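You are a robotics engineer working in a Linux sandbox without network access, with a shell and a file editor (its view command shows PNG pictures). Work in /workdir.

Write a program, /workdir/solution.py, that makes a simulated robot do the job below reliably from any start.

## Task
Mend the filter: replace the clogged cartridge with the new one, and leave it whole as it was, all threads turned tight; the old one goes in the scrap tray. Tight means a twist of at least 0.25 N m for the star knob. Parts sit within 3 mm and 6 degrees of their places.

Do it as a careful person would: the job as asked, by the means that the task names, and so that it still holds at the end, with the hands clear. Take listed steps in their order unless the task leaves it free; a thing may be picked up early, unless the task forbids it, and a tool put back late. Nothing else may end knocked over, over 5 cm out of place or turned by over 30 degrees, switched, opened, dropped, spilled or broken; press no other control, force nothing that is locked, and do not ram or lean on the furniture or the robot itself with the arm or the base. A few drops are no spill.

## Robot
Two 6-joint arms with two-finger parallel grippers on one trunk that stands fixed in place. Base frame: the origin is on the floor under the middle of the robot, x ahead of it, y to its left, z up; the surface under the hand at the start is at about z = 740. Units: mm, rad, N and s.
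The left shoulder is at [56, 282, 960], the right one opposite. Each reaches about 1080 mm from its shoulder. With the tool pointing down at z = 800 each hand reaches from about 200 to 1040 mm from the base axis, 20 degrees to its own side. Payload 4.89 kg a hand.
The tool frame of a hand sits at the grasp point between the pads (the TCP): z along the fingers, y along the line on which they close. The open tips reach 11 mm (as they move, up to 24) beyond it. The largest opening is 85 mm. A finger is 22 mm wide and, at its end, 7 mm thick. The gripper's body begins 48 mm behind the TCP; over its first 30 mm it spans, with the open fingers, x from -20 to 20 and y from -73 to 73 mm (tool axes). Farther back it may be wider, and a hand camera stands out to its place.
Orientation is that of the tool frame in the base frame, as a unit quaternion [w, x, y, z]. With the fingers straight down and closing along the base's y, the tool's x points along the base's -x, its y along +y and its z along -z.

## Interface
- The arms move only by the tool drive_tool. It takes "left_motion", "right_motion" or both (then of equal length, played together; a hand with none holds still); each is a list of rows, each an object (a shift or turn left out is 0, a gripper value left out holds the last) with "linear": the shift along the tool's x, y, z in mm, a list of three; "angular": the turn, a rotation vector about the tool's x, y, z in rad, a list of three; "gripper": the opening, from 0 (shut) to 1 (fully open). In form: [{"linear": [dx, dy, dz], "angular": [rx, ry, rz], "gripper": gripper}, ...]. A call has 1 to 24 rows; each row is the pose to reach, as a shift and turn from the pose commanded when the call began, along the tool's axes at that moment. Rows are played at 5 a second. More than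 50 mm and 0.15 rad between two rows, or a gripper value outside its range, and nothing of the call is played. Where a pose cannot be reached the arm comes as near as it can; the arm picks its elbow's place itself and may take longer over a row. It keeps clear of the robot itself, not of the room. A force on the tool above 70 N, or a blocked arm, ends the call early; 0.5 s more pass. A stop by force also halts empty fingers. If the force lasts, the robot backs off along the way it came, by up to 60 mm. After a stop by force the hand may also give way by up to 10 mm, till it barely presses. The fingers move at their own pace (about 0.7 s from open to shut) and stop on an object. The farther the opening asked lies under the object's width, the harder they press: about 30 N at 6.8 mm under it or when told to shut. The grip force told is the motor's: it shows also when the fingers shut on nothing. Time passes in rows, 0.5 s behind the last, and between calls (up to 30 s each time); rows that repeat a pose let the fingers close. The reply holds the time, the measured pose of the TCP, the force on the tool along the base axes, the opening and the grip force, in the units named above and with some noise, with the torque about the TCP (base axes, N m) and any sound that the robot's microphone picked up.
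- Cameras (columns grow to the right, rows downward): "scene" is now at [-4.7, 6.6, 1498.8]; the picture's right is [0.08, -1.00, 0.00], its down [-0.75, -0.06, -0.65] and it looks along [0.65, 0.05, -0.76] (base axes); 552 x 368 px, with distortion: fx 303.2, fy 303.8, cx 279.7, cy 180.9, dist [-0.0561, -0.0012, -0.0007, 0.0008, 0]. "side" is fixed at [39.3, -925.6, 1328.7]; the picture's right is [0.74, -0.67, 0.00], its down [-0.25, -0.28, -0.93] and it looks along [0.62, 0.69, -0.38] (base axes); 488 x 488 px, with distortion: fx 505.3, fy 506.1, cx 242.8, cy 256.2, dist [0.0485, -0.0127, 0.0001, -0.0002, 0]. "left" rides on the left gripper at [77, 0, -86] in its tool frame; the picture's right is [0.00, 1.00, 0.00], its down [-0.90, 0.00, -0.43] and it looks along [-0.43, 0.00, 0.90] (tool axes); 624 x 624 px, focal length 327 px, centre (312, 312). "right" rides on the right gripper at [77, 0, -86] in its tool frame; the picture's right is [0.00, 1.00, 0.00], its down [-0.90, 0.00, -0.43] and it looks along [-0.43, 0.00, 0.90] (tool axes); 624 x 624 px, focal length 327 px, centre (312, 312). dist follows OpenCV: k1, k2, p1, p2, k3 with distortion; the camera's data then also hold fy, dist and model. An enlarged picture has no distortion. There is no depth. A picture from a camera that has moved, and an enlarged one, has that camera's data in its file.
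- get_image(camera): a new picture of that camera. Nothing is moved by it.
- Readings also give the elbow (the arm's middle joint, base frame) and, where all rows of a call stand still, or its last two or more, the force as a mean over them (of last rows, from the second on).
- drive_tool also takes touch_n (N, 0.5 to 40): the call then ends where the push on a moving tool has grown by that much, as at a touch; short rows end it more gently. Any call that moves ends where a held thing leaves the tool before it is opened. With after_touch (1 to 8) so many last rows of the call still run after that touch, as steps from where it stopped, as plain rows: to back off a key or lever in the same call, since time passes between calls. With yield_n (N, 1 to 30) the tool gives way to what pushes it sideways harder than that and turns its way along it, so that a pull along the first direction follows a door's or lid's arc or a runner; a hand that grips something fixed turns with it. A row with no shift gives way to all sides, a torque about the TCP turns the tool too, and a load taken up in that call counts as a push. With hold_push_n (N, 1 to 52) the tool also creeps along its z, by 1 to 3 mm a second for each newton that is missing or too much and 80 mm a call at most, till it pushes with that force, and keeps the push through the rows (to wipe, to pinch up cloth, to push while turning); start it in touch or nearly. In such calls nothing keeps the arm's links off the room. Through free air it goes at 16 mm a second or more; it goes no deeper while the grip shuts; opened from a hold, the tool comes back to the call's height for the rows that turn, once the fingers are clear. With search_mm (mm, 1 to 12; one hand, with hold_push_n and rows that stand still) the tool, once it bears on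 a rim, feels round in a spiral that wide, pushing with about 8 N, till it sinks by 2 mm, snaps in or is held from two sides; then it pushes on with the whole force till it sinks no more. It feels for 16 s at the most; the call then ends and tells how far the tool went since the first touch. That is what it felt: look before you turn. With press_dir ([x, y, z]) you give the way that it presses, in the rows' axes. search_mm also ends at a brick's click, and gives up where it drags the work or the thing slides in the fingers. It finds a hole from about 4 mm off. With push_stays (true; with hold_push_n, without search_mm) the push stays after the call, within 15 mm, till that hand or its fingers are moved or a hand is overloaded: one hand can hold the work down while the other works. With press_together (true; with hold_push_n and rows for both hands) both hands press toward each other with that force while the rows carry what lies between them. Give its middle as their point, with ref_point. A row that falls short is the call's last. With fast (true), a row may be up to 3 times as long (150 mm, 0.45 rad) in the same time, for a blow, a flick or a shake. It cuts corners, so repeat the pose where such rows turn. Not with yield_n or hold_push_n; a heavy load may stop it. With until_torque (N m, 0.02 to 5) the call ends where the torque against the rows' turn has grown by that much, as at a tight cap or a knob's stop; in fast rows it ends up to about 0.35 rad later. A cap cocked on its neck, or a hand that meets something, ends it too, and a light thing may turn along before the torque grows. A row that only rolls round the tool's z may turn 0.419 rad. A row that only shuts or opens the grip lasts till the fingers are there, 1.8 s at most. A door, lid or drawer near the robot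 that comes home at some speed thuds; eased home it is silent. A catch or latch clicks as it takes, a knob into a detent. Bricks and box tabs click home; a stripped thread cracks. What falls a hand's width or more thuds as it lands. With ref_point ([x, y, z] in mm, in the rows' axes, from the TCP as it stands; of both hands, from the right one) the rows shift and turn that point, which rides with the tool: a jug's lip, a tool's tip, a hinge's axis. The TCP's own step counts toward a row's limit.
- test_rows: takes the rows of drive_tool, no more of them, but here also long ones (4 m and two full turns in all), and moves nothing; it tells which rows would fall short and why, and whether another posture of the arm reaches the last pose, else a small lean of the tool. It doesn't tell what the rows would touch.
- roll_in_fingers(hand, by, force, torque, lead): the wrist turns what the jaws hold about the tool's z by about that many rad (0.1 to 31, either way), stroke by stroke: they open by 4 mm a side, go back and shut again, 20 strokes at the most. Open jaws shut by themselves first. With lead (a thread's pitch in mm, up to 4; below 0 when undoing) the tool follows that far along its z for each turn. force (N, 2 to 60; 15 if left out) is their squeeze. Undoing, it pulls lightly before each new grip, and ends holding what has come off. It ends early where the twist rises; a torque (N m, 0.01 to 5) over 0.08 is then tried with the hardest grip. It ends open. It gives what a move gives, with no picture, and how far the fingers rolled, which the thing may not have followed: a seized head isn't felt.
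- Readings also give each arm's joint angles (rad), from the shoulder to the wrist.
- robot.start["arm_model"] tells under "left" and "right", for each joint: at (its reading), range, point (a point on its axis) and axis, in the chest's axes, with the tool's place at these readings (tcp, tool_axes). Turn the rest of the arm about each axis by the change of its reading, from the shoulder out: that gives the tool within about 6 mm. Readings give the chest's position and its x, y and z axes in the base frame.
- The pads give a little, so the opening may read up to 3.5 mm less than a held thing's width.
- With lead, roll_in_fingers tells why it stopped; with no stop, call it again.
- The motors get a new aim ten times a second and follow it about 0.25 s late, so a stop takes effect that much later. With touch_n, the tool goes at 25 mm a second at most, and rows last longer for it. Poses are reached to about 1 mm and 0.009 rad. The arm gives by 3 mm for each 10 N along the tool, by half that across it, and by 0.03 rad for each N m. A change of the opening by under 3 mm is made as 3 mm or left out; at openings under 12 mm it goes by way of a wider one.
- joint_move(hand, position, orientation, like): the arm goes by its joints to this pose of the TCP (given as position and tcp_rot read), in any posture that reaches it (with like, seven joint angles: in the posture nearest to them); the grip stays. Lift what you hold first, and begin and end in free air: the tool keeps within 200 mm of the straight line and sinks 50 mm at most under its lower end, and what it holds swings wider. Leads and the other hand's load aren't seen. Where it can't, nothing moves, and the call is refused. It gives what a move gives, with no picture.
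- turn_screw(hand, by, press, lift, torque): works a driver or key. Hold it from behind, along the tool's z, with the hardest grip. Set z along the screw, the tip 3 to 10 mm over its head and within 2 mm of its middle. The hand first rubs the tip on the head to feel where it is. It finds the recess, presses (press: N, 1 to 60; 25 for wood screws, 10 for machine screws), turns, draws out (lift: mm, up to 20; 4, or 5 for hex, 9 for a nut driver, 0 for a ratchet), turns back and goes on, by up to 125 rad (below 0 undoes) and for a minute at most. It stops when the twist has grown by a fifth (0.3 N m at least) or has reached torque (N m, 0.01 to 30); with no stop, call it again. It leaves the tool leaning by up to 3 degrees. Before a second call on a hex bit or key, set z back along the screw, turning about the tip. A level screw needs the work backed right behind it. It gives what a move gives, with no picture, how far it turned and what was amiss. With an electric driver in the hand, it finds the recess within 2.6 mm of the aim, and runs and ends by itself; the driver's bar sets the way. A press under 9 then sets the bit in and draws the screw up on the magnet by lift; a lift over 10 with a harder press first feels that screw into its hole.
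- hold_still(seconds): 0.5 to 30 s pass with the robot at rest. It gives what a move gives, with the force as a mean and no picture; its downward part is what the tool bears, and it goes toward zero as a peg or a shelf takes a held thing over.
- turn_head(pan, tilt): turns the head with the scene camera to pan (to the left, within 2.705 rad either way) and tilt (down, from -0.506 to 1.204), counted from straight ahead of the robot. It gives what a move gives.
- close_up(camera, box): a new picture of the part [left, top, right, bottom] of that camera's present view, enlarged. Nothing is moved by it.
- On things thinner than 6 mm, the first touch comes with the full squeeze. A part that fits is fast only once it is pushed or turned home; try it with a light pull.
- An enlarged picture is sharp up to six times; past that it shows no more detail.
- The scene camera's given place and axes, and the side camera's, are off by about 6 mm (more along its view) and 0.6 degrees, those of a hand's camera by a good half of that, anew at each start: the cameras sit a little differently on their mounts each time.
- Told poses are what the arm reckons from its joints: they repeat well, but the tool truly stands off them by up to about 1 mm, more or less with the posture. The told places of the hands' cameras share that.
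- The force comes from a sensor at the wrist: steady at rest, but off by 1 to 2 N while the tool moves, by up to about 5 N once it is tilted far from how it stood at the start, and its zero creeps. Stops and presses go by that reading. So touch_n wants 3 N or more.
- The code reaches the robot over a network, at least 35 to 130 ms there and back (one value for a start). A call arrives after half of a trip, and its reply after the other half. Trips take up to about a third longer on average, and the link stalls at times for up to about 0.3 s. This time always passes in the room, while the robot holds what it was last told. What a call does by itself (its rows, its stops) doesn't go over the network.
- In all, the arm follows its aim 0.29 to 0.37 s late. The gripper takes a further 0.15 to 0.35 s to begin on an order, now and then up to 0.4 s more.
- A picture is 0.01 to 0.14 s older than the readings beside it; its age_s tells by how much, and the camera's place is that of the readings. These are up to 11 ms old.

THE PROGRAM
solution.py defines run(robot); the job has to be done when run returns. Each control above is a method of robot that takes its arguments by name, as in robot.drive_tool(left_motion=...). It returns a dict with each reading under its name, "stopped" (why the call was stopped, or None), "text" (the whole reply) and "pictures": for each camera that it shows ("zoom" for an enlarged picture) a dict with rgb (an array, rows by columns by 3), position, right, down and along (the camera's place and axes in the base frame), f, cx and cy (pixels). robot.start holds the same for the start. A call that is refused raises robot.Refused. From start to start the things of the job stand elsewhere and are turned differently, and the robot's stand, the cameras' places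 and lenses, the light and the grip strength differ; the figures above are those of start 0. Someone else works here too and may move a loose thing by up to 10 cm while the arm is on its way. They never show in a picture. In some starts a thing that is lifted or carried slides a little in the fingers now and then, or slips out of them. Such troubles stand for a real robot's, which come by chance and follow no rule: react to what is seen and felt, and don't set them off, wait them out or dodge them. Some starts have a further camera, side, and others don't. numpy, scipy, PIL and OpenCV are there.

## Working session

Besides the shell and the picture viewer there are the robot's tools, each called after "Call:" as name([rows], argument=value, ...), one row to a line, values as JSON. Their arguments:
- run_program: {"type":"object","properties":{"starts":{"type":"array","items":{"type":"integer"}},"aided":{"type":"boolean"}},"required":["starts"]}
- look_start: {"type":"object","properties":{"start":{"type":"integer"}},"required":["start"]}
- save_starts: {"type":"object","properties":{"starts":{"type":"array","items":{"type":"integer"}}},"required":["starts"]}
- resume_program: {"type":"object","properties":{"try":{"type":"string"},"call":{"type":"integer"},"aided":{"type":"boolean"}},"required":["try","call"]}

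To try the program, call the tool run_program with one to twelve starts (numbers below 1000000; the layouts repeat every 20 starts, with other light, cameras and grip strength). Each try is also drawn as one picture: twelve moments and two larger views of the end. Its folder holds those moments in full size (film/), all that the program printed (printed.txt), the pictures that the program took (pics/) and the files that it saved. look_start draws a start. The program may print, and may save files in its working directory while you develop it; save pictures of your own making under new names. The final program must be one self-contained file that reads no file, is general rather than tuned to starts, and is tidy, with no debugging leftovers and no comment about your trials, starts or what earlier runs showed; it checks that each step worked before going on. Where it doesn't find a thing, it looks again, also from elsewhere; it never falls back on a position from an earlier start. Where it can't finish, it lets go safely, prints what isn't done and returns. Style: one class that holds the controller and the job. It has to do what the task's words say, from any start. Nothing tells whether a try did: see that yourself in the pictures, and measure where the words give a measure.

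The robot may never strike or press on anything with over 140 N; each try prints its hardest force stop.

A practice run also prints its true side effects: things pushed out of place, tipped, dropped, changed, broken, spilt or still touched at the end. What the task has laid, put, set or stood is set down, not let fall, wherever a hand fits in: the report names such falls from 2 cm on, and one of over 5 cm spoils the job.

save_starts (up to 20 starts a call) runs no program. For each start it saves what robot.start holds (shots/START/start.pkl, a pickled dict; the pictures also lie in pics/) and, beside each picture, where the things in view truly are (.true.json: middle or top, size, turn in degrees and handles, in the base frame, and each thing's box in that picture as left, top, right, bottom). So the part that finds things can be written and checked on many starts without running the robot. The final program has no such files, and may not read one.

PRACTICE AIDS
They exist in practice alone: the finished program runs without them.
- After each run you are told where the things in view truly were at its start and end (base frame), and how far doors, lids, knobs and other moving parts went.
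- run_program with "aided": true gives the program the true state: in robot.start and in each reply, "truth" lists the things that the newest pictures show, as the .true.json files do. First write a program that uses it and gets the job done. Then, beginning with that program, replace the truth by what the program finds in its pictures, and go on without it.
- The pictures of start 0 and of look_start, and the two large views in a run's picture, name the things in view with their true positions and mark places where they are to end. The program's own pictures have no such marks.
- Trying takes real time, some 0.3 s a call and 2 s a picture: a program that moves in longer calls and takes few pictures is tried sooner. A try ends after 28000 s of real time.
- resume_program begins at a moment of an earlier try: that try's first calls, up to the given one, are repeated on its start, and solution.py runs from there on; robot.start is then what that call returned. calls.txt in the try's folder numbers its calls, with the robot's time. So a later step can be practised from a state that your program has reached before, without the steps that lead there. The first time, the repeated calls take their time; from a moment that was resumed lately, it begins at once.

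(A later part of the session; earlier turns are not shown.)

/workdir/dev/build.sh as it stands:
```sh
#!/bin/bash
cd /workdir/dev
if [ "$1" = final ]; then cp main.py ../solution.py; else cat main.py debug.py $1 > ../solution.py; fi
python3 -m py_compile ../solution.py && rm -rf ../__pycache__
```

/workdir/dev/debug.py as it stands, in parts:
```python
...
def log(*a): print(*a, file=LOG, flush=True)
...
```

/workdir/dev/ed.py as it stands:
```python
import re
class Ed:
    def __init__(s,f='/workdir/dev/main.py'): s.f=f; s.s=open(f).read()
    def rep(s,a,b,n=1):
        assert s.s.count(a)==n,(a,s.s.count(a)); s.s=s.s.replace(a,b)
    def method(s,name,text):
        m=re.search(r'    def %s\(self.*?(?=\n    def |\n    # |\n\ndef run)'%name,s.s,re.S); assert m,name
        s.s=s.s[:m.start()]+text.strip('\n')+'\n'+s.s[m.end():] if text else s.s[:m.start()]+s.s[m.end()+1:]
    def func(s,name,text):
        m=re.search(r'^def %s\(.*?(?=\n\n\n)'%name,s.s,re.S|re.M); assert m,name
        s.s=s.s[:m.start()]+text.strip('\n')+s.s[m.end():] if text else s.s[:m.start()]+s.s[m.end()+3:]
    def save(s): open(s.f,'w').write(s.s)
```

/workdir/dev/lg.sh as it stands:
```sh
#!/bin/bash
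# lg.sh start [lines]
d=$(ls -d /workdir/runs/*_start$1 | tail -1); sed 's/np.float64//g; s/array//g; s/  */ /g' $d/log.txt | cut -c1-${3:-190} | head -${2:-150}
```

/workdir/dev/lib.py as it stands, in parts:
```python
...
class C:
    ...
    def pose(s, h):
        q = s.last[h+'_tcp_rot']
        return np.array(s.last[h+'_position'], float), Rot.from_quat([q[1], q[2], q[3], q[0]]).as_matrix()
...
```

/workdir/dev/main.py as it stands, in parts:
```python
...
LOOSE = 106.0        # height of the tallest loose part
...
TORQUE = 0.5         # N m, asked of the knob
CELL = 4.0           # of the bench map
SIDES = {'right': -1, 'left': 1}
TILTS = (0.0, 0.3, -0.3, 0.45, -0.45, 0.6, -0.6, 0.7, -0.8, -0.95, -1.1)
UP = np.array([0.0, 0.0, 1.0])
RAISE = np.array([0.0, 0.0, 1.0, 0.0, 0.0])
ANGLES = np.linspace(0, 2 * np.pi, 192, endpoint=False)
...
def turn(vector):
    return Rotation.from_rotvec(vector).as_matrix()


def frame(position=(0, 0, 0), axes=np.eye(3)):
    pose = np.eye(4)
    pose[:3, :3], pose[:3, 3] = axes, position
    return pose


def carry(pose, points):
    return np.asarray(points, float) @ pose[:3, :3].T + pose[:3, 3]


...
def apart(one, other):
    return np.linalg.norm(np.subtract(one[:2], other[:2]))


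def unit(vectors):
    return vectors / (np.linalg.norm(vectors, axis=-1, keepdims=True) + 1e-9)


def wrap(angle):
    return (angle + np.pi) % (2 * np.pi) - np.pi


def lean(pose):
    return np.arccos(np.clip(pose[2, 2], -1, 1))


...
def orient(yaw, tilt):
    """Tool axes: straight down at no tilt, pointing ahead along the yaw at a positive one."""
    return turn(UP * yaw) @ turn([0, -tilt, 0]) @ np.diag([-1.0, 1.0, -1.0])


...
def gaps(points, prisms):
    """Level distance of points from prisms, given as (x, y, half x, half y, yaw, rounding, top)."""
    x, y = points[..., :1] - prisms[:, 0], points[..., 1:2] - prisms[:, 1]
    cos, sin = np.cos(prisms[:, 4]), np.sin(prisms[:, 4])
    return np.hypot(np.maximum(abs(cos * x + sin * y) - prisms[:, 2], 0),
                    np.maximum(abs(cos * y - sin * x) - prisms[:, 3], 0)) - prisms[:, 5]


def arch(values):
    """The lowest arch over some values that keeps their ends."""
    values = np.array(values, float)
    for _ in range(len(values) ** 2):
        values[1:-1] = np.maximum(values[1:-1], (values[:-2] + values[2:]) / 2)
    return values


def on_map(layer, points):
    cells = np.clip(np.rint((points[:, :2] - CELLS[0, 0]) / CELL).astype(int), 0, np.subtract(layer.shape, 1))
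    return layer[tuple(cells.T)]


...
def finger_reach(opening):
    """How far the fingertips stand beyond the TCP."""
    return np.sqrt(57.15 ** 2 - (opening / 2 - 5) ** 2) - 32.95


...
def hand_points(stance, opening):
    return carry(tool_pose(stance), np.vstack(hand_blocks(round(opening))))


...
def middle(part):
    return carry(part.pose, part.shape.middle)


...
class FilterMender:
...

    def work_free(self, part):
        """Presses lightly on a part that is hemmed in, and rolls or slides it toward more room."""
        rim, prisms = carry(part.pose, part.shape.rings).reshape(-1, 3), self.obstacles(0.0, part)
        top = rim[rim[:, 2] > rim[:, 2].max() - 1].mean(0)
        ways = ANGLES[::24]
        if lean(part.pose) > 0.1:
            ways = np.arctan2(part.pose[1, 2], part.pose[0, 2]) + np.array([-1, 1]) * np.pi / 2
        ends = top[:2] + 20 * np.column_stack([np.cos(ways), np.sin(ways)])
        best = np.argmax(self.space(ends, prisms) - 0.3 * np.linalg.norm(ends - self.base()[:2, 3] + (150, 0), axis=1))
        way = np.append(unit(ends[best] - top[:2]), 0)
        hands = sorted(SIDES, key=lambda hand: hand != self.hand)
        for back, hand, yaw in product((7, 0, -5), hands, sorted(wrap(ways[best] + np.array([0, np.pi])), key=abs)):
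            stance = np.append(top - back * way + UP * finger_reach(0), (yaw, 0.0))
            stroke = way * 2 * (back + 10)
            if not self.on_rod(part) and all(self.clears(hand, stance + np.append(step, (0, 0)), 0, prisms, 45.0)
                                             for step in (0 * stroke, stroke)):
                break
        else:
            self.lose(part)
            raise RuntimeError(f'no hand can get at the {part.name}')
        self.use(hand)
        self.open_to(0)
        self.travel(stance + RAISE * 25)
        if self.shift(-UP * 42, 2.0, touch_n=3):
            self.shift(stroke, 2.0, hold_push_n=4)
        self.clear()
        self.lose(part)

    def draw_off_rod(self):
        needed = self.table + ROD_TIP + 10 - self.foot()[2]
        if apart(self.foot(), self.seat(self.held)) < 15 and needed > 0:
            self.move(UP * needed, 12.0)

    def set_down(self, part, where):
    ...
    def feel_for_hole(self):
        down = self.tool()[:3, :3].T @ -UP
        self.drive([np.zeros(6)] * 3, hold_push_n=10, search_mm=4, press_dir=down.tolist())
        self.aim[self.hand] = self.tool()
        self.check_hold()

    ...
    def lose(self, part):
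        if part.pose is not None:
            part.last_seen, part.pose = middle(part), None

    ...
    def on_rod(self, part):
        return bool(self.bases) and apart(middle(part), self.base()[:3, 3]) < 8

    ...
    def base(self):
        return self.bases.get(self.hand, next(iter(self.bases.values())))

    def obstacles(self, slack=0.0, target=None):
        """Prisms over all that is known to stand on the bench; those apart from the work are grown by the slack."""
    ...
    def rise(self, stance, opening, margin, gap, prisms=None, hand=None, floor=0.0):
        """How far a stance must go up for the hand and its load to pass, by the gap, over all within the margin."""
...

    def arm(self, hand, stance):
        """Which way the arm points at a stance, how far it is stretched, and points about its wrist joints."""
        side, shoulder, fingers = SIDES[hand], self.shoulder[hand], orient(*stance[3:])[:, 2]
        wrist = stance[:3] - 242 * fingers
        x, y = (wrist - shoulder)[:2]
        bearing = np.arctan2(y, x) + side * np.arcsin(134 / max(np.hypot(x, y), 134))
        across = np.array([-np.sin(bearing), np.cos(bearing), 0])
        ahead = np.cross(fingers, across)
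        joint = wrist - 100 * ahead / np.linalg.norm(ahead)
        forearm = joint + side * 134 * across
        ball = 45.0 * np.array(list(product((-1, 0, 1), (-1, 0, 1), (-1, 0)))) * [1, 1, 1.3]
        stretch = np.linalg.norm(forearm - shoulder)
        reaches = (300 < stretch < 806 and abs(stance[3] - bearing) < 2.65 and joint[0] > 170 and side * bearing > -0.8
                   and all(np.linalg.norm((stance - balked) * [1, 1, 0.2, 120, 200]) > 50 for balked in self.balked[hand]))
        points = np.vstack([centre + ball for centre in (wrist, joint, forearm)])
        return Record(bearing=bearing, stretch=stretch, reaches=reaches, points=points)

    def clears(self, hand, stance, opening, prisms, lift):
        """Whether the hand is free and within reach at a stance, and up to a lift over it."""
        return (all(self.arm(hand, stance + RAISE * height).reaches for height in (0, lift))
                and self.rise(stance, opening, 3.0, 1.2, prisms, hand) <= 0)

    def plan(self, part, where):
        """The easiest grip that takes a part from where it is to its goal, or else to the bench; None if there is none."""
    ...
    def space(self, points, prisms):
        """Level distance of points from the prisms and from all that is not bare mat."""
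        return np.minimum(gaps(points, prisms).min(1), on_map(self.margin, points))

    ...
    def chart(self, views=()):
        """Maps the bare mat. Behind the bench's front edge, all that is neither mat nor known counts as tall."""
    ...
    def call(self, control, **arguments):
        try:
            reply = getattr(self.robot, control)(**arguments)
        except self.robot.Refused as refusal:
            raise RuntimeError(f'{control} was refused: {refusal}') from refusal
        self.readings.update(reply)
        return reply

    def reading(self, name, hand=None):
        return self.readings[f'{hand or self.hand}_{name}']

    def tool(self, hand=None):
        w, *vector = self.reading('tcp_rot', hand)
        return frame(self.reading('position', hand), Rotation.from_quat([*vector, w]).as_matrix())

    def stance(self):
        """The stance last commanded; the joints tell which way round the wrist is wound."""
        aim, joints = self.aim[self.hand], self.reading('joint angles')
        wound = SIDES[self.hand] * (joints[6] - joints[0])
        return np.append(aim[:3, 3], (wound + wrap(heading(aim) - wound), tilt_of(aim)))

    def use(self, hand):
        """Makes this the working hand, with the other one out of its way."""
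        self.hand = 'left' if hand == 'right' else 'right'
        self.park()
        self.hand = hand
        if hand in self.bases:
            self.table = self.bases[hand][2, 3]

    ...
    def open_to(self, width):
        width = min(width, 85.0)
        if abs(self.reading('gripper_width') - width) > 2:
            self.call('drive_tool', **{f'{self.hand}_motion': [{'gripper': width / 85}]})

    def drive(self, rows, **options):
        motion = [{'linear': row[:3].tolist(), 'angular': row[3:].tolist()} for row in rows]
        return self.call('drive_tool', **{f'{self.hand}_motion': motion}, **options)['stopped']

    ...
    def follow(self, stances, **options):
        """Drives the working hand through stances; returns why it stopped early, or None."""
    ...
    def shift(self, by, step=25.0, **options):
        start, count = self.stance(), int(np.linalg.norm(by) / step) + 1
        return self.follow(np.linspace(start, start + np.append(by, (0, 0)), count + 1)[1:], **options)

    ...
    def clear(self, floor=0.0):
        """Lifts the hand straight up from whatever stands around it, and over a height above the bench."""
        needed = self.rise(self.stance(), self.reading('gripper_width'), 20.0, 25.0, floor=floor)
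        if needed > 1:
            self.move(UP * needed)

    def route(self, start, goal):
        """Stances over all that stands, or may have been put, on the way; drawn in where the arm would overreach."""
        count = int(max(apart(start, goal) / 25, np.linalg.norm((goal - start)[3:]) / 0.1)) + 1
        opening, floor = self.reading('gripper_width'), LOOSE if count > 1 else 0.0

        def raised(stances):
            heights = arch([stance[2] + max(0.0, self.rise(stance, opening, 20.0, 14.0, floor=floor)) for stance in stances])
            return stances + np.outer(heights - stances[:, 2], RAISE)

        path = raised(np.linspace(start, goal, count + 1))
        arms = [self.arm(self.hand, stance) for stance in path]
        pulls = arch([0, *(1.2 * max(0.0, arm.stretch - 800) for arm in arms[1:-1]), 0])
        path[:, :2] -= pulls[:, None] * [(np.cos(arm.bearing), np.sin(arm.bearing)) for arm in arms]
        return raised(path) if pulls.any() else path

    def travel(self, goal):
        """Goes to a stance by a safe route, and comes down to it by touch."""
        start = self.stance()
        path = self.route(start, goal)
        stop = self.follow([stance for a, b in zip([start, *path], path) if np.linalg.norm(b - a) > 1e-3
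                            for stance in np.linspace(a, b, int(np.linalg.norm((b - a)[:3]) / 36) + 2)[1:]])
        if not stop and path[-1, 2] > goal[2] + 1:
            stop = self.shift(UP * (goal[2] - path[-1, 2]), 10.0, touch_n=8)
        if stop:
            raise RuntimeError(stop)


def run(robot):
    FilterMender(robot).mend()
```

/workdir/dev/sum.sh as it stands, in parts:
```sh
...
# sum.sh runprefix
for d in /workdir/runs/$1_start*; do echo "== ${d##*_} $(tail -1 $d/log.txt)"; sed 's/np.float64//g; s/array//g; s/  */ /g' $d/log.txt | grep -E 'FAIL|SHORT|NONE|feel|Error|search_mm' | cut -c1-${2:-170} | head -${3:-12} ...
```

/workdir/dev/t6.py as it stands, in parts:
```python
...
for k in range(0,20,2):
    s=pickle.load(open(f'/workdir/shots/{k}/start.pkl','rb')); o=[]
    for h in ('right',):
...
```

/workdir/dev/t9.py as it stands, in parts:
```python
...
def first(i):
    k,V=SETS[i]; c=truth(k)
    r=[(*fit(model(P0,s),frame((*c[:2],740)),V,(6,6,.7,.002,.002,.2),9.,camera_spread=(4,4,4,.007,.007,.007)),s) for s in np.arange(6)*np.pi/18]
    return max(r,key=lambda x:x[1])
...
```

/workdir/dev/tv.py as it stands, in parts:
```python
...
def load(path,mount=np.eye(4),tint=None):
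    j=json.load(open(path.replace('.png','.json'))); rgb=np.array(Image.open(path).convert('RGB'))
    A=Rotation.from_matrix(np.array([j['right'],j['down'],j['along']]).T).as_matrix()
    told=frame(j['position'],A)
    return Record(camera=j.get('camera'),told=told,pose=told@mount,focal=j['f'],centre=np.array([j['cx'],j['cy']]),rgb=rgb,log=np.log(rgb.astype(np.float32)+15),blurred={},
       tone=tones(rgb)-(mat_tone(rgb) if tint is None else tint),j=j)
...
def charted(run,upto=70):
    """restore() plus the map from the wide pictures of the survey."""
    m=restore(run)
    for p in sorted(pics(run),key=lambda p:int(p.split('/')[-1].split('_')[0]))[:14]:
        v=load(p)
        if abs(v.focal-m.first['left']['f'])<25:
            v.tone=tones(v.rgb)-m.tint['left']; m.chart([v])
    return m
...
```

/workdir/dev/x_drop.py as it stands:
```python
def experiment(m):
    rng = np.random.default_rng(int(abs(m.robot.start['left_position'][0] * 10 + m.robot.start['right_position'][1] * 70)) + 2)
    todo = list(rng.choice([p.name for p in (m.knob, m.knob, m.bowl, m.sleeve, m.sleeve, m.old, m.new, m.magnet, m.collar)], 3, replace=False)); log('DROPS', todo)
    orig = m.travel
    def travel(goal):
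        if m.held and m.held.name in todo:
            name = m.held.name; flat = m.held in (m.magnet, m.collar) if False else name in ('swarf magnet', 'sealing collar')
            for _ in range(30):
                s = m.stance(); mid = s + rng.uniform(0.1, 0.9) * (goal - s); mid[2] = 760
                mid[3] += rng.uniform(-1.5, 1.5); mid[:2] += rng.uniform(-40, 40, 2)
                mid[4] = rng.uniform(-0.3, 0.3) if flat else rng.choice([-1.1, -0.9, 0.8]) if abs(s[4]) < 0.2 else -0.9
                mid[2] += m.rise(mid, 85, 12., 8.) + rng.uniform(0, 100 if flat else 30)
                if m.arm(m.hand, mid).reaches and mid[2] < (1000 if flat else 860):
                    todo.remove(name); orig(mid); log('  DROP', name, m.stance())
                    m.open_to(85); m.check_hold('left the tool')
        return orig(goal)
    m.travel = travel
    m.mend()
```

```bash
cd /workdir/dev && cat > x_fold.py <<'EOF'
def clearance(m, hand, s):
    a = m.arm(hand, s); w = a.points.reshape(3, -1, 3).max(1)[2] - [45, 45, 0]; sh = m.shoulder[hand]
    d = min(a.stretch, 816); u = unit(w - sh); n = unit(UP - u[2] * u); k = (425 ** 2 - 392 ** 2 + d * d) / (2 * d)
    e = sh + k * u + np.sqrt(max(425 ** 2 - k * k, 0)) * n
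    H = hand_points(s, 85); t = np.clip((H - e) @ (w - e) / ((w - e) @ (w - e)), 0, 1)
    return np.linalg.norm(H - e - t[:, None] * (w - e), axis=1).min()
def experiment(m):
    m.use('right'); q0 = None
    for xyz, off, sign in (((600, -330, 980), 1.66, -1), ((600, -330, 980), 0.9, -1), ((600, -330, 980), 2.3, -1), ((600, -330, 980), -1.57, 1), ((600, -330, 980), -1.57, -1),
                           ((420, -420, 950), 0.6, -1), ((420, -420, 950), 0.0, -1), ((420, -420, 950), 1.3, -1), ((600, -330, 980), 1.57, 1)):
        def st(t):
            s = np.array([*xyz, 0, t])
            for _ in range(6): s[3] = m.arm('right', s).bearing + off
            return s
        def go(s):
            a = m.stance(); n = int(max(np.linalg.norm((s - a)[:3]) / 25, np.linalg.norm((s - a)[3:]) / 0.1)) + 1
            return m.follow(np.linspace(a, s, n + 1)[1:])
        log('CONFIG', xyz, off, sign, go(st(0.0)))
        if q0 is None: q0, p0, r0 = m.reading('joint angles'), m.reading('position'), m.reading('tcp_rot')
        for t in np.arange(0.6, 1.16, 0.1):
            s = st(sign * t); m.open_to(38); r = go(s); p = m.tool()[:3, 3]; q = np.array(m.reading('joint angles'))
            m.open_to(85); jump = np.linalg.norm(m.tool()[:3, 3] - p)
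            log('  tilt %.1f clear %.0f' % (s[4], clearance(m, 'right', s)), q, r, 'jump %.1f' % jump, 'dq %.2f' % abs(q - m.reading('joint angles')).max())
            if jump > 5 or r: break
        if jump > 5:
            try: m.call('joint_move', hand='right', position=p0, orientation=r0, like=q0)
            except RuntimeError as e: log(e); return
            m.aim['right'] = m.tool()
        else: go(st(0.0))
EOF
./build.sh x_fold.py
```

```text
(no output)
```

Call:
run_program(starts=[1], aided=true)

```text
start 1: the program ran to its end; ended at 37 s after 22 calls; force stops 2, the hardest at 460 N; side effects: pressed on bench filter with the arm or base; picture: runs/028_start1/film.png
truly, at the start (base frame, mm): new cartridge middle [704.0, -72.0, 769.0], turned 140.0 degrees; filter bowl middle [790.0, 50.0, 837.0], turned -90.0 degrees; sealing collar middle [790.0, 50.0, 894.0], turned -90.0 degrees; star knob middle [790.0, 50.0, 911.0], turned -90.0 degrees; scrap top [820.0, 330.0, 744.0], turned -90.0 degrees
truly, at the end (base frame, mm): new cartridge middle [704.0, -72.0, 769.0], turned 140.0 degrees; filter bowl middle [790.0, 50.0, 837.0], turned -90.0 degrees; sealing collar middle [790.0, 50.0, 894.0], turned -90.0 degrees; star knob middle [790.0, 50.0, 911.0], turned -90.0 degrees; scrap top [820.0, 330.0, 744.0], turned -90.0 degrees; leaflet middle [1018.0, -201.0, 873.0], turned -84.0 degrees
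EXC RuntimeError('drive_tool was refused: row 1 steps farther than a row can; nothing moved')
```

```bash
cd /workdir/dev && ./build.sh final && ./lg.sh 1 100 200
```

```text
CONFIG (600, -330, 980) 1.66 -1 None
 tilt -0.6 clear 90 [ 0.17 0.23 0. 1.87 2.17 2.17 -1.68] None jump 0.2 dq 0.00
 tilt -0.7 clear 85 [ 0.2 0.25 0. 1.9 2.22 2.27 -1.68] None jump 0.0 dq 0.00
 tilt -0.8 clear 78 [ 0.24 0.27 0. 1.93 2.29 2.37 -1.7 ] None jump 0.2 dq 0.00
 tilt -0.9 clear 73 [ 0.27 0.29 0. 1.95 2.35 2.46 -1.71] None jump 0.1 dq 0.00
 tilt -1.0 clear 68 [ 0.29 0.33 0. 1.98 2.44 2.56 -1.74] None jump 0.1 dq 0.00
 call 20 drive_tool {} t 36.0 [ 738.5 -388.5 861.5] F [69.1, -142.7, 116.0] w 27.3 rdest press of base, trunk or arm so far: 257 N;stops so far: 1, the hardest at 460 N;stopped in row 1 (right hand): 
 tilt -1.1 clear 61 [ 0.31 0.37 0. 2.02 2.57 2.66 -1.77] None jump 191.4 dq 0.88
 call 21 joint_move {'hand': 'right', 'position': [600.4, -329.7, 979.5], 'orientation': [-0.002, 0.71, -0.705, 0.001], 'like': [-0.082, 0.169, 0.0, 1.817, 1.988, 1.569, -1.662]} t 36.9 [ 707.8 -389.1
Traceback (most recent call last):
 File "solution.py", line 1190, in call
 reply = getattr(self.robot, control)(**arguments)
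Refused: row 1 steps farther than a row can; nothing moved

The above exception was the direct cause of the following exception:

Traceback (most recent call last):
 File "solution.py", line 1370, in run
 try: experiment(m)
 ~~~~~~~~~~^^^
 File "solution.py", line 1393, in experiment
 log('CONFIG', xyz, off, sign, go(st(0.0)))
 ~~^^^^^^^^^
 File "solution.py", line 1392, in go
 return m.follow(np.linspace(a, s, n + 1)[1:])
 ~~~~~~~~^^^^^^^^^^^^^^^^^^^^^^^^^^^^^^
 File "solution.py", line 1345, in follow
 a = s.stance(); r = super().follow(stances, **k)
 ~~~~~~~~~~~~~~^^^^^^^^^^^^^^
 File "solution.py", line 1251, in follow
 stop = self.drive([difference(self.aim[self.hand], pose) for pose in poses], **options)
 File "solution.py", line 1235, in drive
 return self.call('drive_tool', **{f'{self.hand}_motion': motion}, **options)['stopped']
 ~~~~~~~~~^^^^^^^^^^^^^^^^^^^^^^^^^^^^^^^^^^^^^^^^^^^^^^^^^^^^^^^^^^^^
 File "solution.py", line 1337, in call
 rep = super().call(control, **k); s.n += 1
 File "solution.py", line 1192, in call
 raise RuntimeError(f'{control} was refused: {refusal}') from refusal
RuntimeError: drive_tool was refused: row 1 steps farther than a row can; nothing moved

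END t 36.9 calls 21 cpu 1
```

```bash
cd /workdir/dev && python3 - <<'EOF'
import pickle
keys = [pickle.load(open(f'/workdir/shots/{k}/start.pkl','rb'))['left_position'][0] for k in range(2, 6)]
print(keys)
s = open('x_fold.py').read()
head = s[:s.index('def experiment')]
open('x_fold2.py', 'w').write(head + f'''KEYS = {keys}
def experiment(m):
    m.use('right'); k = int(np.argmin(abs(np.array(KEYS) - m.robot.start['left_position'][0])))
    sets = [[((600, -330, 1000), -1.57, -1), ((420, -420, 950), 0.0, -1), ((420, -420, 950), 0.6, -1), ((420, -420, 950), 1.1, -1)],
            [((600, -330, 1000), 1.57, 1), ((600, -330, 1000), -1.57, 1)],
            [((600, -330, 1000), 0.9, -1), ((600, -330, 1000), 2.4, -1), ((600, -330, 1000), 2.0, -1)],
            [((450, -450, 850), -2.6, 1), ((450, -450, 850), -2.2, 1), ((450, -450, 850), -1.1, 1)]][k]
    for xyz, off, sign in sets:
        def st(t):
            s = np.array([*xyz, 0, t])
            for _ in range(6): s[3] = m.arm('right', s).bearing + off
            return s
        def go(s):
            a = m.stance(); n = int(max(np.linalg.norm((s - a)[:3]) / 25, np.linalg.norm((s - a)[3:]) / 0.1)) + 1
            return m.follow(np.linspace(a, s, n + 1)[1:])
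        log('CONFIG', xyz, off, sign, go(st(0.0)))
        for t in np.arange(0.6, 1.16, 0.1):
            s = st(sign * t); m.open_to(38); r = go(s); p = m.tool()[:3, 3]; q = np.array(m.reading('joint angles'))
            m.open_to(85); jump = np.linalg.norm(m.tool()[:3, 3] - p)
            log('  tilt %.1f clear %.0f' % (s[4], clearance(m, 'right', s)), q[3:], r, 'jump %.1f' % jump)
            if jump > 5: return
            if r: break
        go(st(0.0))
''')
EOF
./build.sh x_fold2.py
```

```text
[537.5, 541.4, 645.3, 544.5]
```

Call:
run_program(starts=[2,3,4,5], aided=true)

```text
start 2: the program ran to its end; ended at 139 s after 81 calls; force stops 0; side effects: none; picture: runs/029_start2/film.png
truly, at the start (base frame, mm): new cartridge middle [925.0, -77.0, 769.0], turned -92.0 degrees; filter bowl middle [790.0, -100.0, 837.0], turned -90.0 degrees; sealing collar middle [790.0, -100.0, 894.0], turned -90.0 degrees; star knob middle [790.0, -100.0, 911.0], turned -90.0 degrees; scrap top [820.0, 180.0, 744.0], turned -90.0 degrees
truly, at the end (base frame, mm): new cartridge middle [925.0, -77.0, 769.0], turned -92.0 degrees; filter bowl middle [790.0, -100.0, 837.0], turned -90.0 degrees; sealing collar middle [790.0, -100.0, 894.0], turned -90.0 degrees; star knob middle [790.0, -100.0, 911.0], turned -90.0 degrees; scrap top [820.0, 180.0, 744.0], turned -90.0 degrees

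start 3: the program ran to its end; ended at 76 s after 41 calls; force stops 1, the hardest at 204 N; side effects: none; picture: runs/029_start3/film.png
truly, at the start (base frame, mm): new cartridge middle [551.0, 43.0, 769.0], turned 83.0 degrees; filter bowl middle [740.0, 50.0, 837.0], turned -90.0 degrees; sealing collar middle [740.0, 50.0, 894.0], turned -90.0 degrees; star knob middle [740.0, 50.0, 911.0], turned -90.0 degrees; scrap top [770.0, 330.0, 744.0], turned -90.0 degrees; scrap tray middle [770.0, 330.0, 755.0], turned -90.0 degrees
truly, at the end (base frame, mm): new cartridge middle [551.0, 43.0, 769.0], turned 83.0 degrees; filter bowl middle [740.0, 50.0, 837.0], turned -90.0 degrees; sealing collar middle [740.0, 50.0, 894.0], turned -90.0 degrees; star knob middle [740.0, 50.0, 911.0], turned -90.0 degrees; scrap top [770.0, 330.0, 744.0], turned -90.0 degrees; leaflet middle [936.0, -275.0, 873.0], turned -110.0 degrees

start 4: the program ran to its end; ended at 103 s after 61 calls; force stops 0; side effects: none; picture: runs/029_start4/film.png
truly, at the start (base frame, mm): new cartridge middle [527.0, -139.0, 769.0], turned 143.0 degrees; filter bowl middle [640.0, 0.0, 837.0], turned -90.0 degrees; sealing collar middle [640.0, 0.0, 894.0], turned -90.0 degrees; star knob middle [640.0, 0.0, 911.0], turned -90.0 degrees; scrap top [670.0, 280.0, 744.0], turned -90.0 degrees; scrap tray middle [670.0, 280.0, 755.0], turned -90.0 degrees; leaflet middle [802.0, -367.0, 873.0], turned -99.0 degrees
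truly, at the end (base frame, mm): new cartridge middle [527.0, -139.0, 769.0], turned 143.0 degrees; filter bowl middle [640.0, 0.0, 837.0], turned -90.0 degrees; sealing collar middle [640.0, 0.0, 894.0], turned -90.0 degrees; star knob middle [640.0, 0.0, 911.0], turned -90.0 degrees; scrap top [670.0, 280.0, 744.0], turned -90.0 degrees; leaflet middle [802.0, -367.0, 873.0], turned -99.0 degrees

start 5: the program ran to its end; ended at 109 s after 62 calls; force stops 0; side effects: none; picture: runs/029_start5/film.png
truly, at the start (base frame, mm): new cartridge middle [805.0, -36.0, 769.0], turned -149.0 degrees; filter bowl middle [790.0, -150.0, 837.0], turned -90.0 degrees; sealing collar middle [790.0, -150.0, 894.0], turned -90.0 degrees; star knob middle [790.0, -150.0, 911.0], turned -90.0 degrees; scrap top [820.0, 130.0, 744.0], turned -90.0 degrees
truly, at the end (base frame, mm): new cartridge middle [805.0, -36.0, 769.0], turned -149.0 degrees; filter bowl middle [790.0, -150.0, 837.0], turned -90.0 degrees; sealing collar middle [790.0, -150.0, 894.0], turned -90.0 degrees; star knob middle [790.0, -150.0, 911.0], turned -90.0 degrees; scrap top [820.0, 130.0, 744.0], turned -90.0 degrees
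```

```bash
cd /workdir/dev && ./build.sh final && for k in 2 3 4 5; do ./lg.sh $k 100 330 | grep -v "tilt -\?0.[68] .*None jump 0"; done
```

```text
CONFIG (600, -330, 1000) -1.57 -1 None
 tilt -0.7 clear 154 [2.04 2.1 0.87 1.57] None jump 0.0
 tilt -0.9 clear 163 [2.15 2.21 0.67 1.57] None jump 0.1
 tilt -1.0 clear 168 [2.2 2.27 0.57 1.57] None jump 0.0
 tilt -1.1 clear 172 [2.25 2.33 0.47 1.56] None jump 0.2
CONFIG (420, -420, 950) 0.0 -1 None
 tilt -0.7 clear 116 [ 1.89 1.35 1.57 -0. ] None jump 0.2
 tilt -0.9 clear 116 [1.79 1.18 1.57 0. ] None jump 0.5
 tilt -1.0 clear 116 [1.75 1.09 1.57 0. ] None jump 0.2
 tilt -1.1 clear 116 [ 1.7 1.01 1.57 -0. ] None jump 0.5
CONFIG (420, -420, 950) 0.6 -1 None
 tilt -0.7 clear 90 [ 1.93 1.47 1.94 -0.48] None jump 0.1
 tilt -0.9 clear 82 [ 1.84 1.29 2.03 -0.4 ] None jump 1.0
 tilt -1.0 clear 79 [ 1.8 1.21 2.06 -0.36] None jump 0.6
 tilt -1.1 clear 76 [ 1.77 1.12 2.1 -0.3 ] None jump 0.6
CONFIG (420, -420, 950) 1.1 -1 None
 tilt -0.7 clear 55 [ 2.13 1.78 2.19 -0.98] None jump 0.1
 tilt -0.9 clear 36 [ 2.11 1.68 2.35 -0.88] None jump 0.0
 tilt -1.0 clear 29 [ 2.1 1.62 2.42 -0.81] None jump 0.2
 tilt -1.1 clear 22 [ 2.08 1.54 2.49 -0.73] None jump 0.6
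END t 138.8 calls 81 cpu 1
CONFIG (600, -330, 1000) 1.57 1 None
 tilt 0.7 clear 154 [ 2.04 2.11 0.87 -1.57] None jump 0.0
 tilt 0.9 clear 163 [ 2.15 2.21 0.67 -1.57] None jump 0.0
 tilt 1.0 clear 168 [ 2.2 2.27 0.57 -1.58] None jump 0.2
 tilt 1.1 clear 172 [ 2.25 2.34 0.47 -1.57] None jump 0.1
CONFIG (600, -330, 1000) -1.57 1 None
 tilt 0.7 clear 85 [1.83 2.07 2.27 1.57] None jump 0.4
 tilt 0.9 clear 71 [1.88 2.16 2.47 1.57] None jump 0.0
 tilt 1.0 clear 65 [1.9 2.21 2.57 1.57] None jump 0.0
 call 41 drive_tool {} t 76.0 [ 539.5 -336.2 819.9] F [59.6, -67.2, -24.9] w 75.6 tops so far: 1, the hardest at 204 N;stopped in row 1 (right hand): the force on the tool passed its limit at 204 N (the readings are from after the stop); the commanded pose is now the measured one
 tilt 1.1 clear 60 [1.93 2.27 2.67 1.57] None jump 190.4
END t 76.0 calls 41 cpu 1
CONFIG (600, -330, 1000) 0.9 -1 None
 tilt -0.7 clear 65 [ 1.42 1.38 2.1 -0.77] None jump 0.1
 tilt -0.9 clear 49 [ 1.35 1.2 2.23 -0.66] None jump 0.1
 tilt -1.0 clear 42 [ 1.32 1.11 2.29 -0.6 ] None jump 0.2
 tilt -1.1 clear 37 [ 1.27 1. 2.34 -0.52] None jump 0.0
CONFIG (600, -330, 1000) 2.4 -1 None
 tilt -0.7 clear 111 [ 2.16 2.82 2.02 -2.53] None jump 0.0
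 tilt -0.9 clear 103 [ 2.24 3.17 2.13 -2.62] None jump 0.3
 tilt -1.0 clear 98 [ 2.28 3.37 2.17 -2.69] None jump 0.0
 tilt -1.1 clear 93 [ 2.29 3.57 2.21 -2.75] None jump 0.1
CONFIG (600, -330, 1000) 2.0 -1 None
 tilt -0.7 clear 97 [ 2.03 2.53 2.2 -2.11] None jump 0.1
 tilt -0.9 clear 91 [ 2.11 2.82 2.36 -2.21] None jump 0.0
 tilt -1.0 clear 84 [ 2.14 2.99 2.44 -2.27] None jump 0.1
 tilt -1.1 clear 75 [ 2.16 3.18 2.52 -2.36] None jump 0.5
END t 102.6 calls 61 cpu 1
CONFIG (450, -450, 850) -2.6 1 None
 tilt 0.7 clear 109 [1.95 1.69 1.91 2.71] None jump 0.1
 tilt 0.9 clear 105 [1.84 1.49 1.99 2.78] None jump 0.0
 tilt 1.0 clear 102 [1.78 1.39 2.01 2.83] None jump 0.6
 tilt 1.1 clear 100 [1.72 1.28 2.05 2.88] None jump 0.2
CONFIG (450, -450, 850) -2.2 1 None
 tilt 0.7 clear 106 [2.09 1.93 2.12 2.33] None jump 0.3
 tilt 0.9 clear 93 [2.02 1.78 2.26 2.44] None jump 0.0
 tilt 1.0 clear 86 [1.99 1.68 2.32 2.51] None jump 0.1
 tilt 1.1 clear 81 [1.96 1.58 2.37 2.59] None jump 0.3
CONFIG (450, -450, 850) -1.1 1 None
 tilt 0.7 clear 99 [2.57 3.19 2.19 0.99] None jump 0.1
 tilt 0.9 clear 93 [2.61 3.59 2.34 0.89] None jump 0.1
 tilt 1.0 clear 86 [2.61 3.8 2.42 0.82] None jump 0.2
 tilt 1.1 clear 72 [2.59 4.04 2.49 0.73] None jump 0.1
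END t 108.9 calls 62 cpu 1
```

```bash
cd /workdir/dev && cat > p3.py <<'EOF'
from ed import Ed
e = Ed()
e.rep('''CELL = 4.0           # of the bench map
''', '''CELL = 4.0           # of the bench map
FOLD = 0.66          # sine of how far the hand may lean toward its own wrist housing
''')
e.method('arm', '''    def arm(self, hand, stance):
        """Which way the arm points at a stance, how far it is stretched and folded, and points about its wrist."""
        side, shoulder, fingers = SIDES[hand], self.shoulder[hand], orient(*stance[3:])[:, 2]
        wrist = stance[:3] - 242 * fingers
        x, y = (wrist - shoulder)[:2]
        bearing = np.arctan2(y, x) + side * np.arcsin(134 / max(np.hypot(x, y), 134))
        across = np.array([-np.sin(bearing), np.cos(bearing), 0])
        ahead = np.cross(fingers, across)
        joint = wrist - 100 * ahead / np.linalg.norm(ahead)
        forearm = joint + side * 134 * across
        ball = 45.0 * np.array(list(product((-1, 0, 1), (-1, 0, 1), (-1, 0)))) * [1, 1, 1.3]
        stretch, fold = np.linalg.norm(forearm - shoulder), side * fingers @ across
        fresh = all(np.linalg.norm((stance - balked) * [1, 1, 0.2, 120, 200]) > 50 for balked in self.balked[hand])
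        reaches = (fresh and 300 < stretch < 806 and fold < FOLD and abs(stance[3] - bearing) < 2.65
                   and joint[0] > 170 and side * bearing > -0.8)
        points = np.vstack([centre + ball for centre in (wrist, joint, forearm)])
        return Record(bearing=bearing, stretch=stretch, fold=fold, reaches=reaches, points=points)
''')
e.method('route', '''    def route(self, start, goal):
        """Stances over all that stands, or may have been put, on the way, with the arm kept within its limits."""
        count = int(max(apart(start, goal) / 25, np.linalg.norm((goal - start)[3:]) / 0.1)) + 1
        opening, floor = self.reading('gripper_width'), LOOSE if count > 1 else 0.0

        def raised(stances):
            rises = [max(0.0, self.rise(stance, opening, 20.0, 14.0, floor=floor)) for stance in stances]
            return stances + np.outer(arch(stances[:, 2] + rises) - stances[:, 2], RAISE)

        path = np.linspace(start, goal, count + 1)
        for stance in path[1:-1]:
            stance[4] = np.arcsin(np.sin(stance[4]) * FOLD / max(self.arm(self.hand, stance).fold, FOLD))
        path = raised(path)
        arms = [self.arm(self.hand, stance) for stance in path]
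        pulls = arch([0, *(1.2 * max(0.0, arm.stretch - 800) for arm in arms[1:-1]), 0])
        path[:, :2] -= pulls[:, None] * [(np.cos(arm.bearing), np.sin(arm.bearing)) for arm in arms]
        return raised(path) if pulls.any() else path
''')
e.method('travel', '''    def travel(self, goal):
        """Goes to a stance by a safe route, and comes down to it by touch."""
        start, stances = self.stance(), []
        path = self.route(start, goal)
        for a, b in zip([start, *path], path):
            count = max(np.linalg.norm((b - a)[:3]) / 36, np.linalg.norm((b - a)[3:]) / 0.11)
            stances += list(np.linspace(a, b, int(count + 0.999) + 1)[1:])
        stop = self.follow(stances)
        if not stop and path[-1, 2] > goal[2] + 1:
            stop = self.shift(UP * (goal[2] - path[-1, 2]), 10.0, touch_n=8)
        if stop:
            raise RuntimeError(stop)
''')
e.rep('''        self.readings.update(reply)
        return reply
''', '''        self.readings.update(reply)
        if reply.get('stopped'):
            self.aim[self.hand] = self.tool()
        return reply
''')
e.save()
EOF
python3 p3.py && cat > t_route.py <<'EOF'
from tv import *
m = charted('025_start0'); m.hand='right'
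p = m.route(np.array([550,-210.45,891.08,0.3,-1.0]), np.array([569.46,-213.48,910.5,2.9,-1.0]))
for s in p[::3]: a = m.arm('right', s); print(s, round(a.stretch), round(a.fold, 2))
EOF
python3 t_route.py; d=../runs/026_start17; sed 's/np.float64//g; s/array//g; s/  */ /g' $d/log.txt | cut -c1-170 | grep -n -A28 "DROP sealing" | tail -32
```

```text
[ 550.   -210.45  891.08    0.3    -1.  ] 685 0.09
[ 552.16 -210.79  893.24    0.59   -1.  ] 684 0.26
[ 554.32 -211.12  895.4     0.88   -1.  ] 668 0.43
[ 556.49 -211.46  897.55    1.17   -1.  ] 637 0.58
[ 558.65 -211.8   899.71    1.46   -0.91] 577 0.67
[ 560.81 -212.13  901.87    1.74   -0.77] 510 0.67
[ 562.97 -212.47  904.03    2.03   -0.72] 457 0.66
[ 565.14 -212.81  906.18    2.32   -0.75] 409 0.65
[ 567.3  -213.14  908.34    2.61   -0.92] 359 0.65
[ 569.46 -213.48  910.5     2.9    -1.  ] 319 0.47
27: DROP sealing collar [756.81 68.52 922.83 -0.67 -0.13]
28- FAIL set_down the sealing collar slipped out of the jaws n 84
29- recover t 376.3 n 84 right
30-bring sealing collar bench t 376.3 n 84 right
31- take_stock t 376.3 n 84 right
32- fit scrap tray 1 OK edges 0.78 fill 0.85 [819.73 278.41 755.96] lean 0.009 err [-0.27 -1.59 0.96] tilt 0 n 88 cpu 0.0
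33- fit star knob 1 OK edges 0.84 fill 0.94 [642.63 -7.58 754.8 ] lean 0.012 err [-0.37 -0.58 1.8 ] tilt 0 n 91 cpu 0.1
34- fit new cartridge 1 OK edges 0.80 fill 0.96 [ 717.19 -174.49 770.69] lean 0.002 err [ 0.19 -1.49 1.69] tilt 0 n 96 cpu 0.1
35- find sealing collar t 408.0 n 96 right
36- views_of [760. 76. 744.59] 0.0 t 410.9 n 98 right
37- fit sealing collar 3 NONE edges 0.45 fill 0.67 [755.62 70.47 748.23] lean 2.862 err [ 0.62 -1.53 1.23] tilt 16 n 105 cpu 3.7
38- views_of [940. 700. 744.59] 0.0 t 422.9 n 105 right
39- fit sealing collar 3 NONE edges 0.37 fill 0.47 [843.74 660.26 817.26] lean 1.161 err [ 88.74 588.26 70.26] tilt 16 n 113 cpu 4.4
40- views_of [790.73 -0.99 740.59] 0.0 t 461.4 n 116 left
41- fit sealing collar 3 OK edges 0.68 fill 1.00 [754.58 70.24 748.16] lean 0.280 err [-0.42 -1.76 1.16] tilt 16 n 124 cpu 4.2
42- plan sealing collar bench -> None cpu 4.4
43- work_free sealing collar t 478.8 n 124 left
44- FAIL work_free no hand can get at the sealing collar n 124
45- recover t 478.8 n 124 left
46-bring sealing collar bench t 478.8 n 124 left
47- take_stock t 478.8 n 124 left
48- fit scrap tray 1 OK edges 0.80 fill 0.85 [819.4 278.54 756.01] lean 0.009 err [-0.6 -1.46 1.01] tilt 0 n 126 cpu 0.0
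49- fit star knob 1 OK edges 0.84 fill 0.90 [642.67 -7.65 754.9 ] lean 0.010 err [-0.33 -0.65 1.9 ] tilt 0 n 129 cpu 0.1
50- fit new cartridge 1 OK edges 0.79 fill 0.92 [ 717.49 -174.39 770.79] lean 0.002 err [ 0.49 -1.39 1.79] tilt 0 n 133 cpu 0.1
51- find sealing collar t 510.9 n 133 right
52- views_of [760. 76. 744.59] 0.0 t 513.5 n 135 right
53- fit sealing collar 3 NONE edges 0.46 fill 0.67 [755.74 70.68 747.86] lean 0.260 err [ 0.74 -1.32 0.86] tilt 16 n 142 cpu 3.5
54- views_of [948. 700. 744.59] 0.0 t 526.3 n 142 right
55- fit sealing collar 3 NONE edges 0.35 fill 0.40 [884.76 660.44 816.9 ] lean 1.162 err [129.76 588.44 69.9 ] tilt 16 n 150 cpu 3.3
```

```bash
cd /workdir/dev && cat > p4.py <<'EOF'
from ed import Ed
e = Ed()
e.method('work_free', '''    def work_free(self, part):
        """Presses lightly on a part that is hemmed in, and rolls or slides it toward more room."""
        stroke = None if self.on_rod(part) else next(self.strokes(part), None)
        if stroke is None:
            self.lose(part)
            raise RuntimeError(f'no hand can get at the {part.name}')
        self.use(stroke.hand)
        self.open_to(0)
        self.travel(stroke.stance + RAISE * 25)
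        if self.shift(-UP * 42, 2.0, touch_n=3):
            self.shift(stroke.shift, 2.0, hold_push_n=4, press_dir=self.downward())
        self.clear()
        self.lose(part)

    def strokes(self, part):
        """Yields the strokes of the shut fingers over a part for which a hand has room, the most promising first."""
        rim, prisms = carry(part.pose, part.shape.rings).reshape(-1, 3), self.obstacles(0.0, part)
        top, angles = np.append(middle(part)[:2], rim[:, 2].max()), ANGLES[::24]
        if np.sin(lean(part.pose)) > 0.5:
            top = rim[rim[:, 2] > top[2] - 1].mean(0)
            angles = np.arctan2(part.pose[1, 2], part.pose[0, 2]) + np.array([-1, 1]) * np.pi / 2
        ways = np.column_stack([np.cos(angles), np.sin(angles), 0 * angles])
        ends = (top + 20 * ways)[:, :2]
        merit = self.space(ends, prisms) - 0.3 * np.linalg.norm(ends - self.base()[:2, 3] + (150, 0), axis=1)
        hands = sorted(SIDES, key=lambda hand: hand != self.hand)
        for best, tilt, quarter, back, hand in product(np.argsort(-merit)[:len(ways) // 2], (0.0, 0.3, -0.3),
                                                       (0, 2, 1, 3), (7, 0, -5), hands):
            yaw, shift = wrap(angles[best] + quarter * np.pi / 2), ways[best] * 2 * (back + 10)
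            tip = top - back * ways[best] + UP * 11 * abs(np.sin(tilt))
            stance = np.append(tip - finger_reach(0) * orient(yaw, tilt)[:, 2], (yaw, tilt))
            if all(self.clears(hand, end, 0, prisms, 45.0) for end in (stance, stance + np.append(shift, (0, 0)))):
                yield Record(hand=hand, stance=stance, shift=shift)
''')
e.rep('''        down = self.tool()[:3, :3].T @ -UP
        self.drive([np.zeros(6)] * 3, hold_push_n=10, search_mm=4, press_dir=down.tolist())
''', '''        self.drive([np.zeros(6)] * 3, hold_push_n=10, search_mm=4, press_dir=self.downward())
''')
e.rep('''    def stance(self):
''', '''    def downward(self):
        """Straight down, in the tool's axes."""
        return (-self.aim[self.hand][2, :3]).tolist()

    def stance(self):
''')
e.save()
EOF
python3 p4.py && sed -n 60,75p tv.py && cat > t_free.py <<'EOF'
from tv import *
import time
m = charted('026_start17'); m.hand='left'
m.knob.pose = frame((643,-7,740.6)); m.new.pose = frame((717,-173,740.6)); m.tray.pose = frame((820,280,740.6))
c = np.array([754.6,70.2,748.2]); ax = turn([-0.28,0,0])
m.collar.pose = frame(c - ax @ m.collar.shape.middle, ax); m.chart()
t=time.time(); print(m.plan(m.collar,'bench'), time.time()-t)
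for i, s in zip(range(4), m.strokes(m.collar)): print(s)
# flat parts all round the base, with and without the bowl on
rng = np.random.default_rng(0); b = m.base()[:3,3]
for part in (m.collar, m.magnet, m.sleeve):
    keep = {p.name: p.pose for p in m.parts}
    if part is not m.collar: m.bowl.pose = frame((600,200,740.6)); m.collar.pose = frame((560,80,740.6))
    if part is m.sleeve: pass
    if part is m.magnet: m.sleeve.pose = frame((520,-80,740.6))
    res = []
    for a in np.arange(0, 2*np.pi, 0.4):
        r = part.shape.radius + 1
        d = np.array([np.cos(a), np.sin(a)]); k = 30.
        while gaps(b[:2] + k*d, m.obstacles()[1:2])[0] < r: k += 0.5
        part.pose = frame((*(b[:2] + k*d), 740.6))
        res.append('P' if m.plan(part,'bench') else 's' if next(m.strokes(part), None) else '-')
    print(part.name, ''.join(res))
    for p in m.parts: p.pose = keep[p.name]
EOF
OMP_NUM_THREADS=1 python3 t_free.py
```

```text
def lay(part,c,axis):
    axis=unit(np.array(axis,float)); A=Rotation.align_vectors([axis],[UP])[0].as_matrix(); part.pose=frame(np.array(c)-A@part.shape.middle,A)
None 4.776588201522827
namespace(hand='left', stance=array([754.6 ,  70.29, 781.66,  -1.57,   0.3 ]), shift=array([ 0., 34.,  0.]))
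namespace(hand='left', stance=array([754.6 ,  77.29, 781.66,  -1.57,   0.3 ]), shift=array([ 0., 20.,  0.]))
namespace(hand='left', stance=array([754.6 ,  82.29, 781.66,  -1.57,   0.3 ]), shift=array([ 0., 10.,  0.]))
namespace(hand='left', stance=array([747.51,  63.2 , 781.66,   0.  ,   0.3 ]), shift=array([ 0., 34.,  0.]))
sealing collar --ssssssssPss---
swarf magnet -PPPPPPPPPPPP---
spacer sleeve --sssPPsssPss---
```

```bash
cd /workdir/dev && cat > t_free2.py <<'EOF'
from tv import *
m = charted('026_start17'); m.hand='left'
m.knob.pose = frame((643,-7,740.6)); m.new.pose = frame((717,-173,740.6)); m.tray.pose = frame((820,280,740.6)); m.chart()
b = m.base()[:3,3]
print([int(on_map(m.room, np.array([[x, 0.]]))[0]) for x in range(800, 1000, 20)])
m.room[:] = 500
for part in (m.collar, m.magnet, m.sleeve):
    keep = {p.name: p.pose for p in m.parts}
    if part is not m.collar: m.bowl.pose = frame((600,200,740.6)); m.collar.pose = frame((560,80,740.6))
    if part is m.magnet: m.sleeve.pose = frame((520,-80,740.6))
    res = []
    for a in (-0.8, -0.4, 0, 0.4):
        r = part.shape.radius + 1
        d = np.array([np.cos(a), np.sin(a)]); k = 30.
        while gaps(b[:2] + k*d, m.obstacles()[1:2])[0] < r: k += 0.5
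        part.pose = frame((*(b[:2] + k*d), 740.6))
        res.append('P' if m.plan(part,'bench') else 's' if next(m.strokes(part), None) else '-')
    print(part.name, ''.join(res))
    for p in m.parts: p.pose = keep[p.name]
EOF
OMP_NUM_THREADS=1 python3 t_free2.py
```

```text
[105, 89, 76, 65, 61, 60, 60, 63, 64, 67]
sealing collar s---
swarf magnet PP-P
spacer sleeve ss-s
```

```bash
cd /workdir/dev && cat > p5.py <<'EOF'
from ed import Ed
e = Ed()
e.rep('''        for best, tilt, quarter, back, hand in product(np.argsort(-merit)[:len(ways) // 2], (0.0, 0.3, -0.3),
                                                       (0, 2, 1, 3), (7, 0, -5), hands):
            yaw, shift = wrap(angles[best] + quarter * np.pi / 2), ways[best] * 2 * (back + 10)
''', '''        for best, tilt, eighths, back, hand in product(np.argsort(-merit)[:len(ways) // 2], (0.0, 0.3, -0.3),
                                                       (0, 4, 2, 6, 1, 3, 5, 7), (7, 0, -5), hands):
            yaw, shift = wrap(angles[best] + eighths * np.pi / 4), ways[best] * 2 * (back + 10)
''')
e.save()
EOF
python3 p5.py && OMP_NUM_THREADS=1 python3 t_free2.py && ./build.sh x_drop.py
```

```text
[105, 89, 76, 65, 61, 60, 60, 63, 64, 67]
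sealing collar s---
swarf magnet PP-P
spacer sleeve ss-s
```

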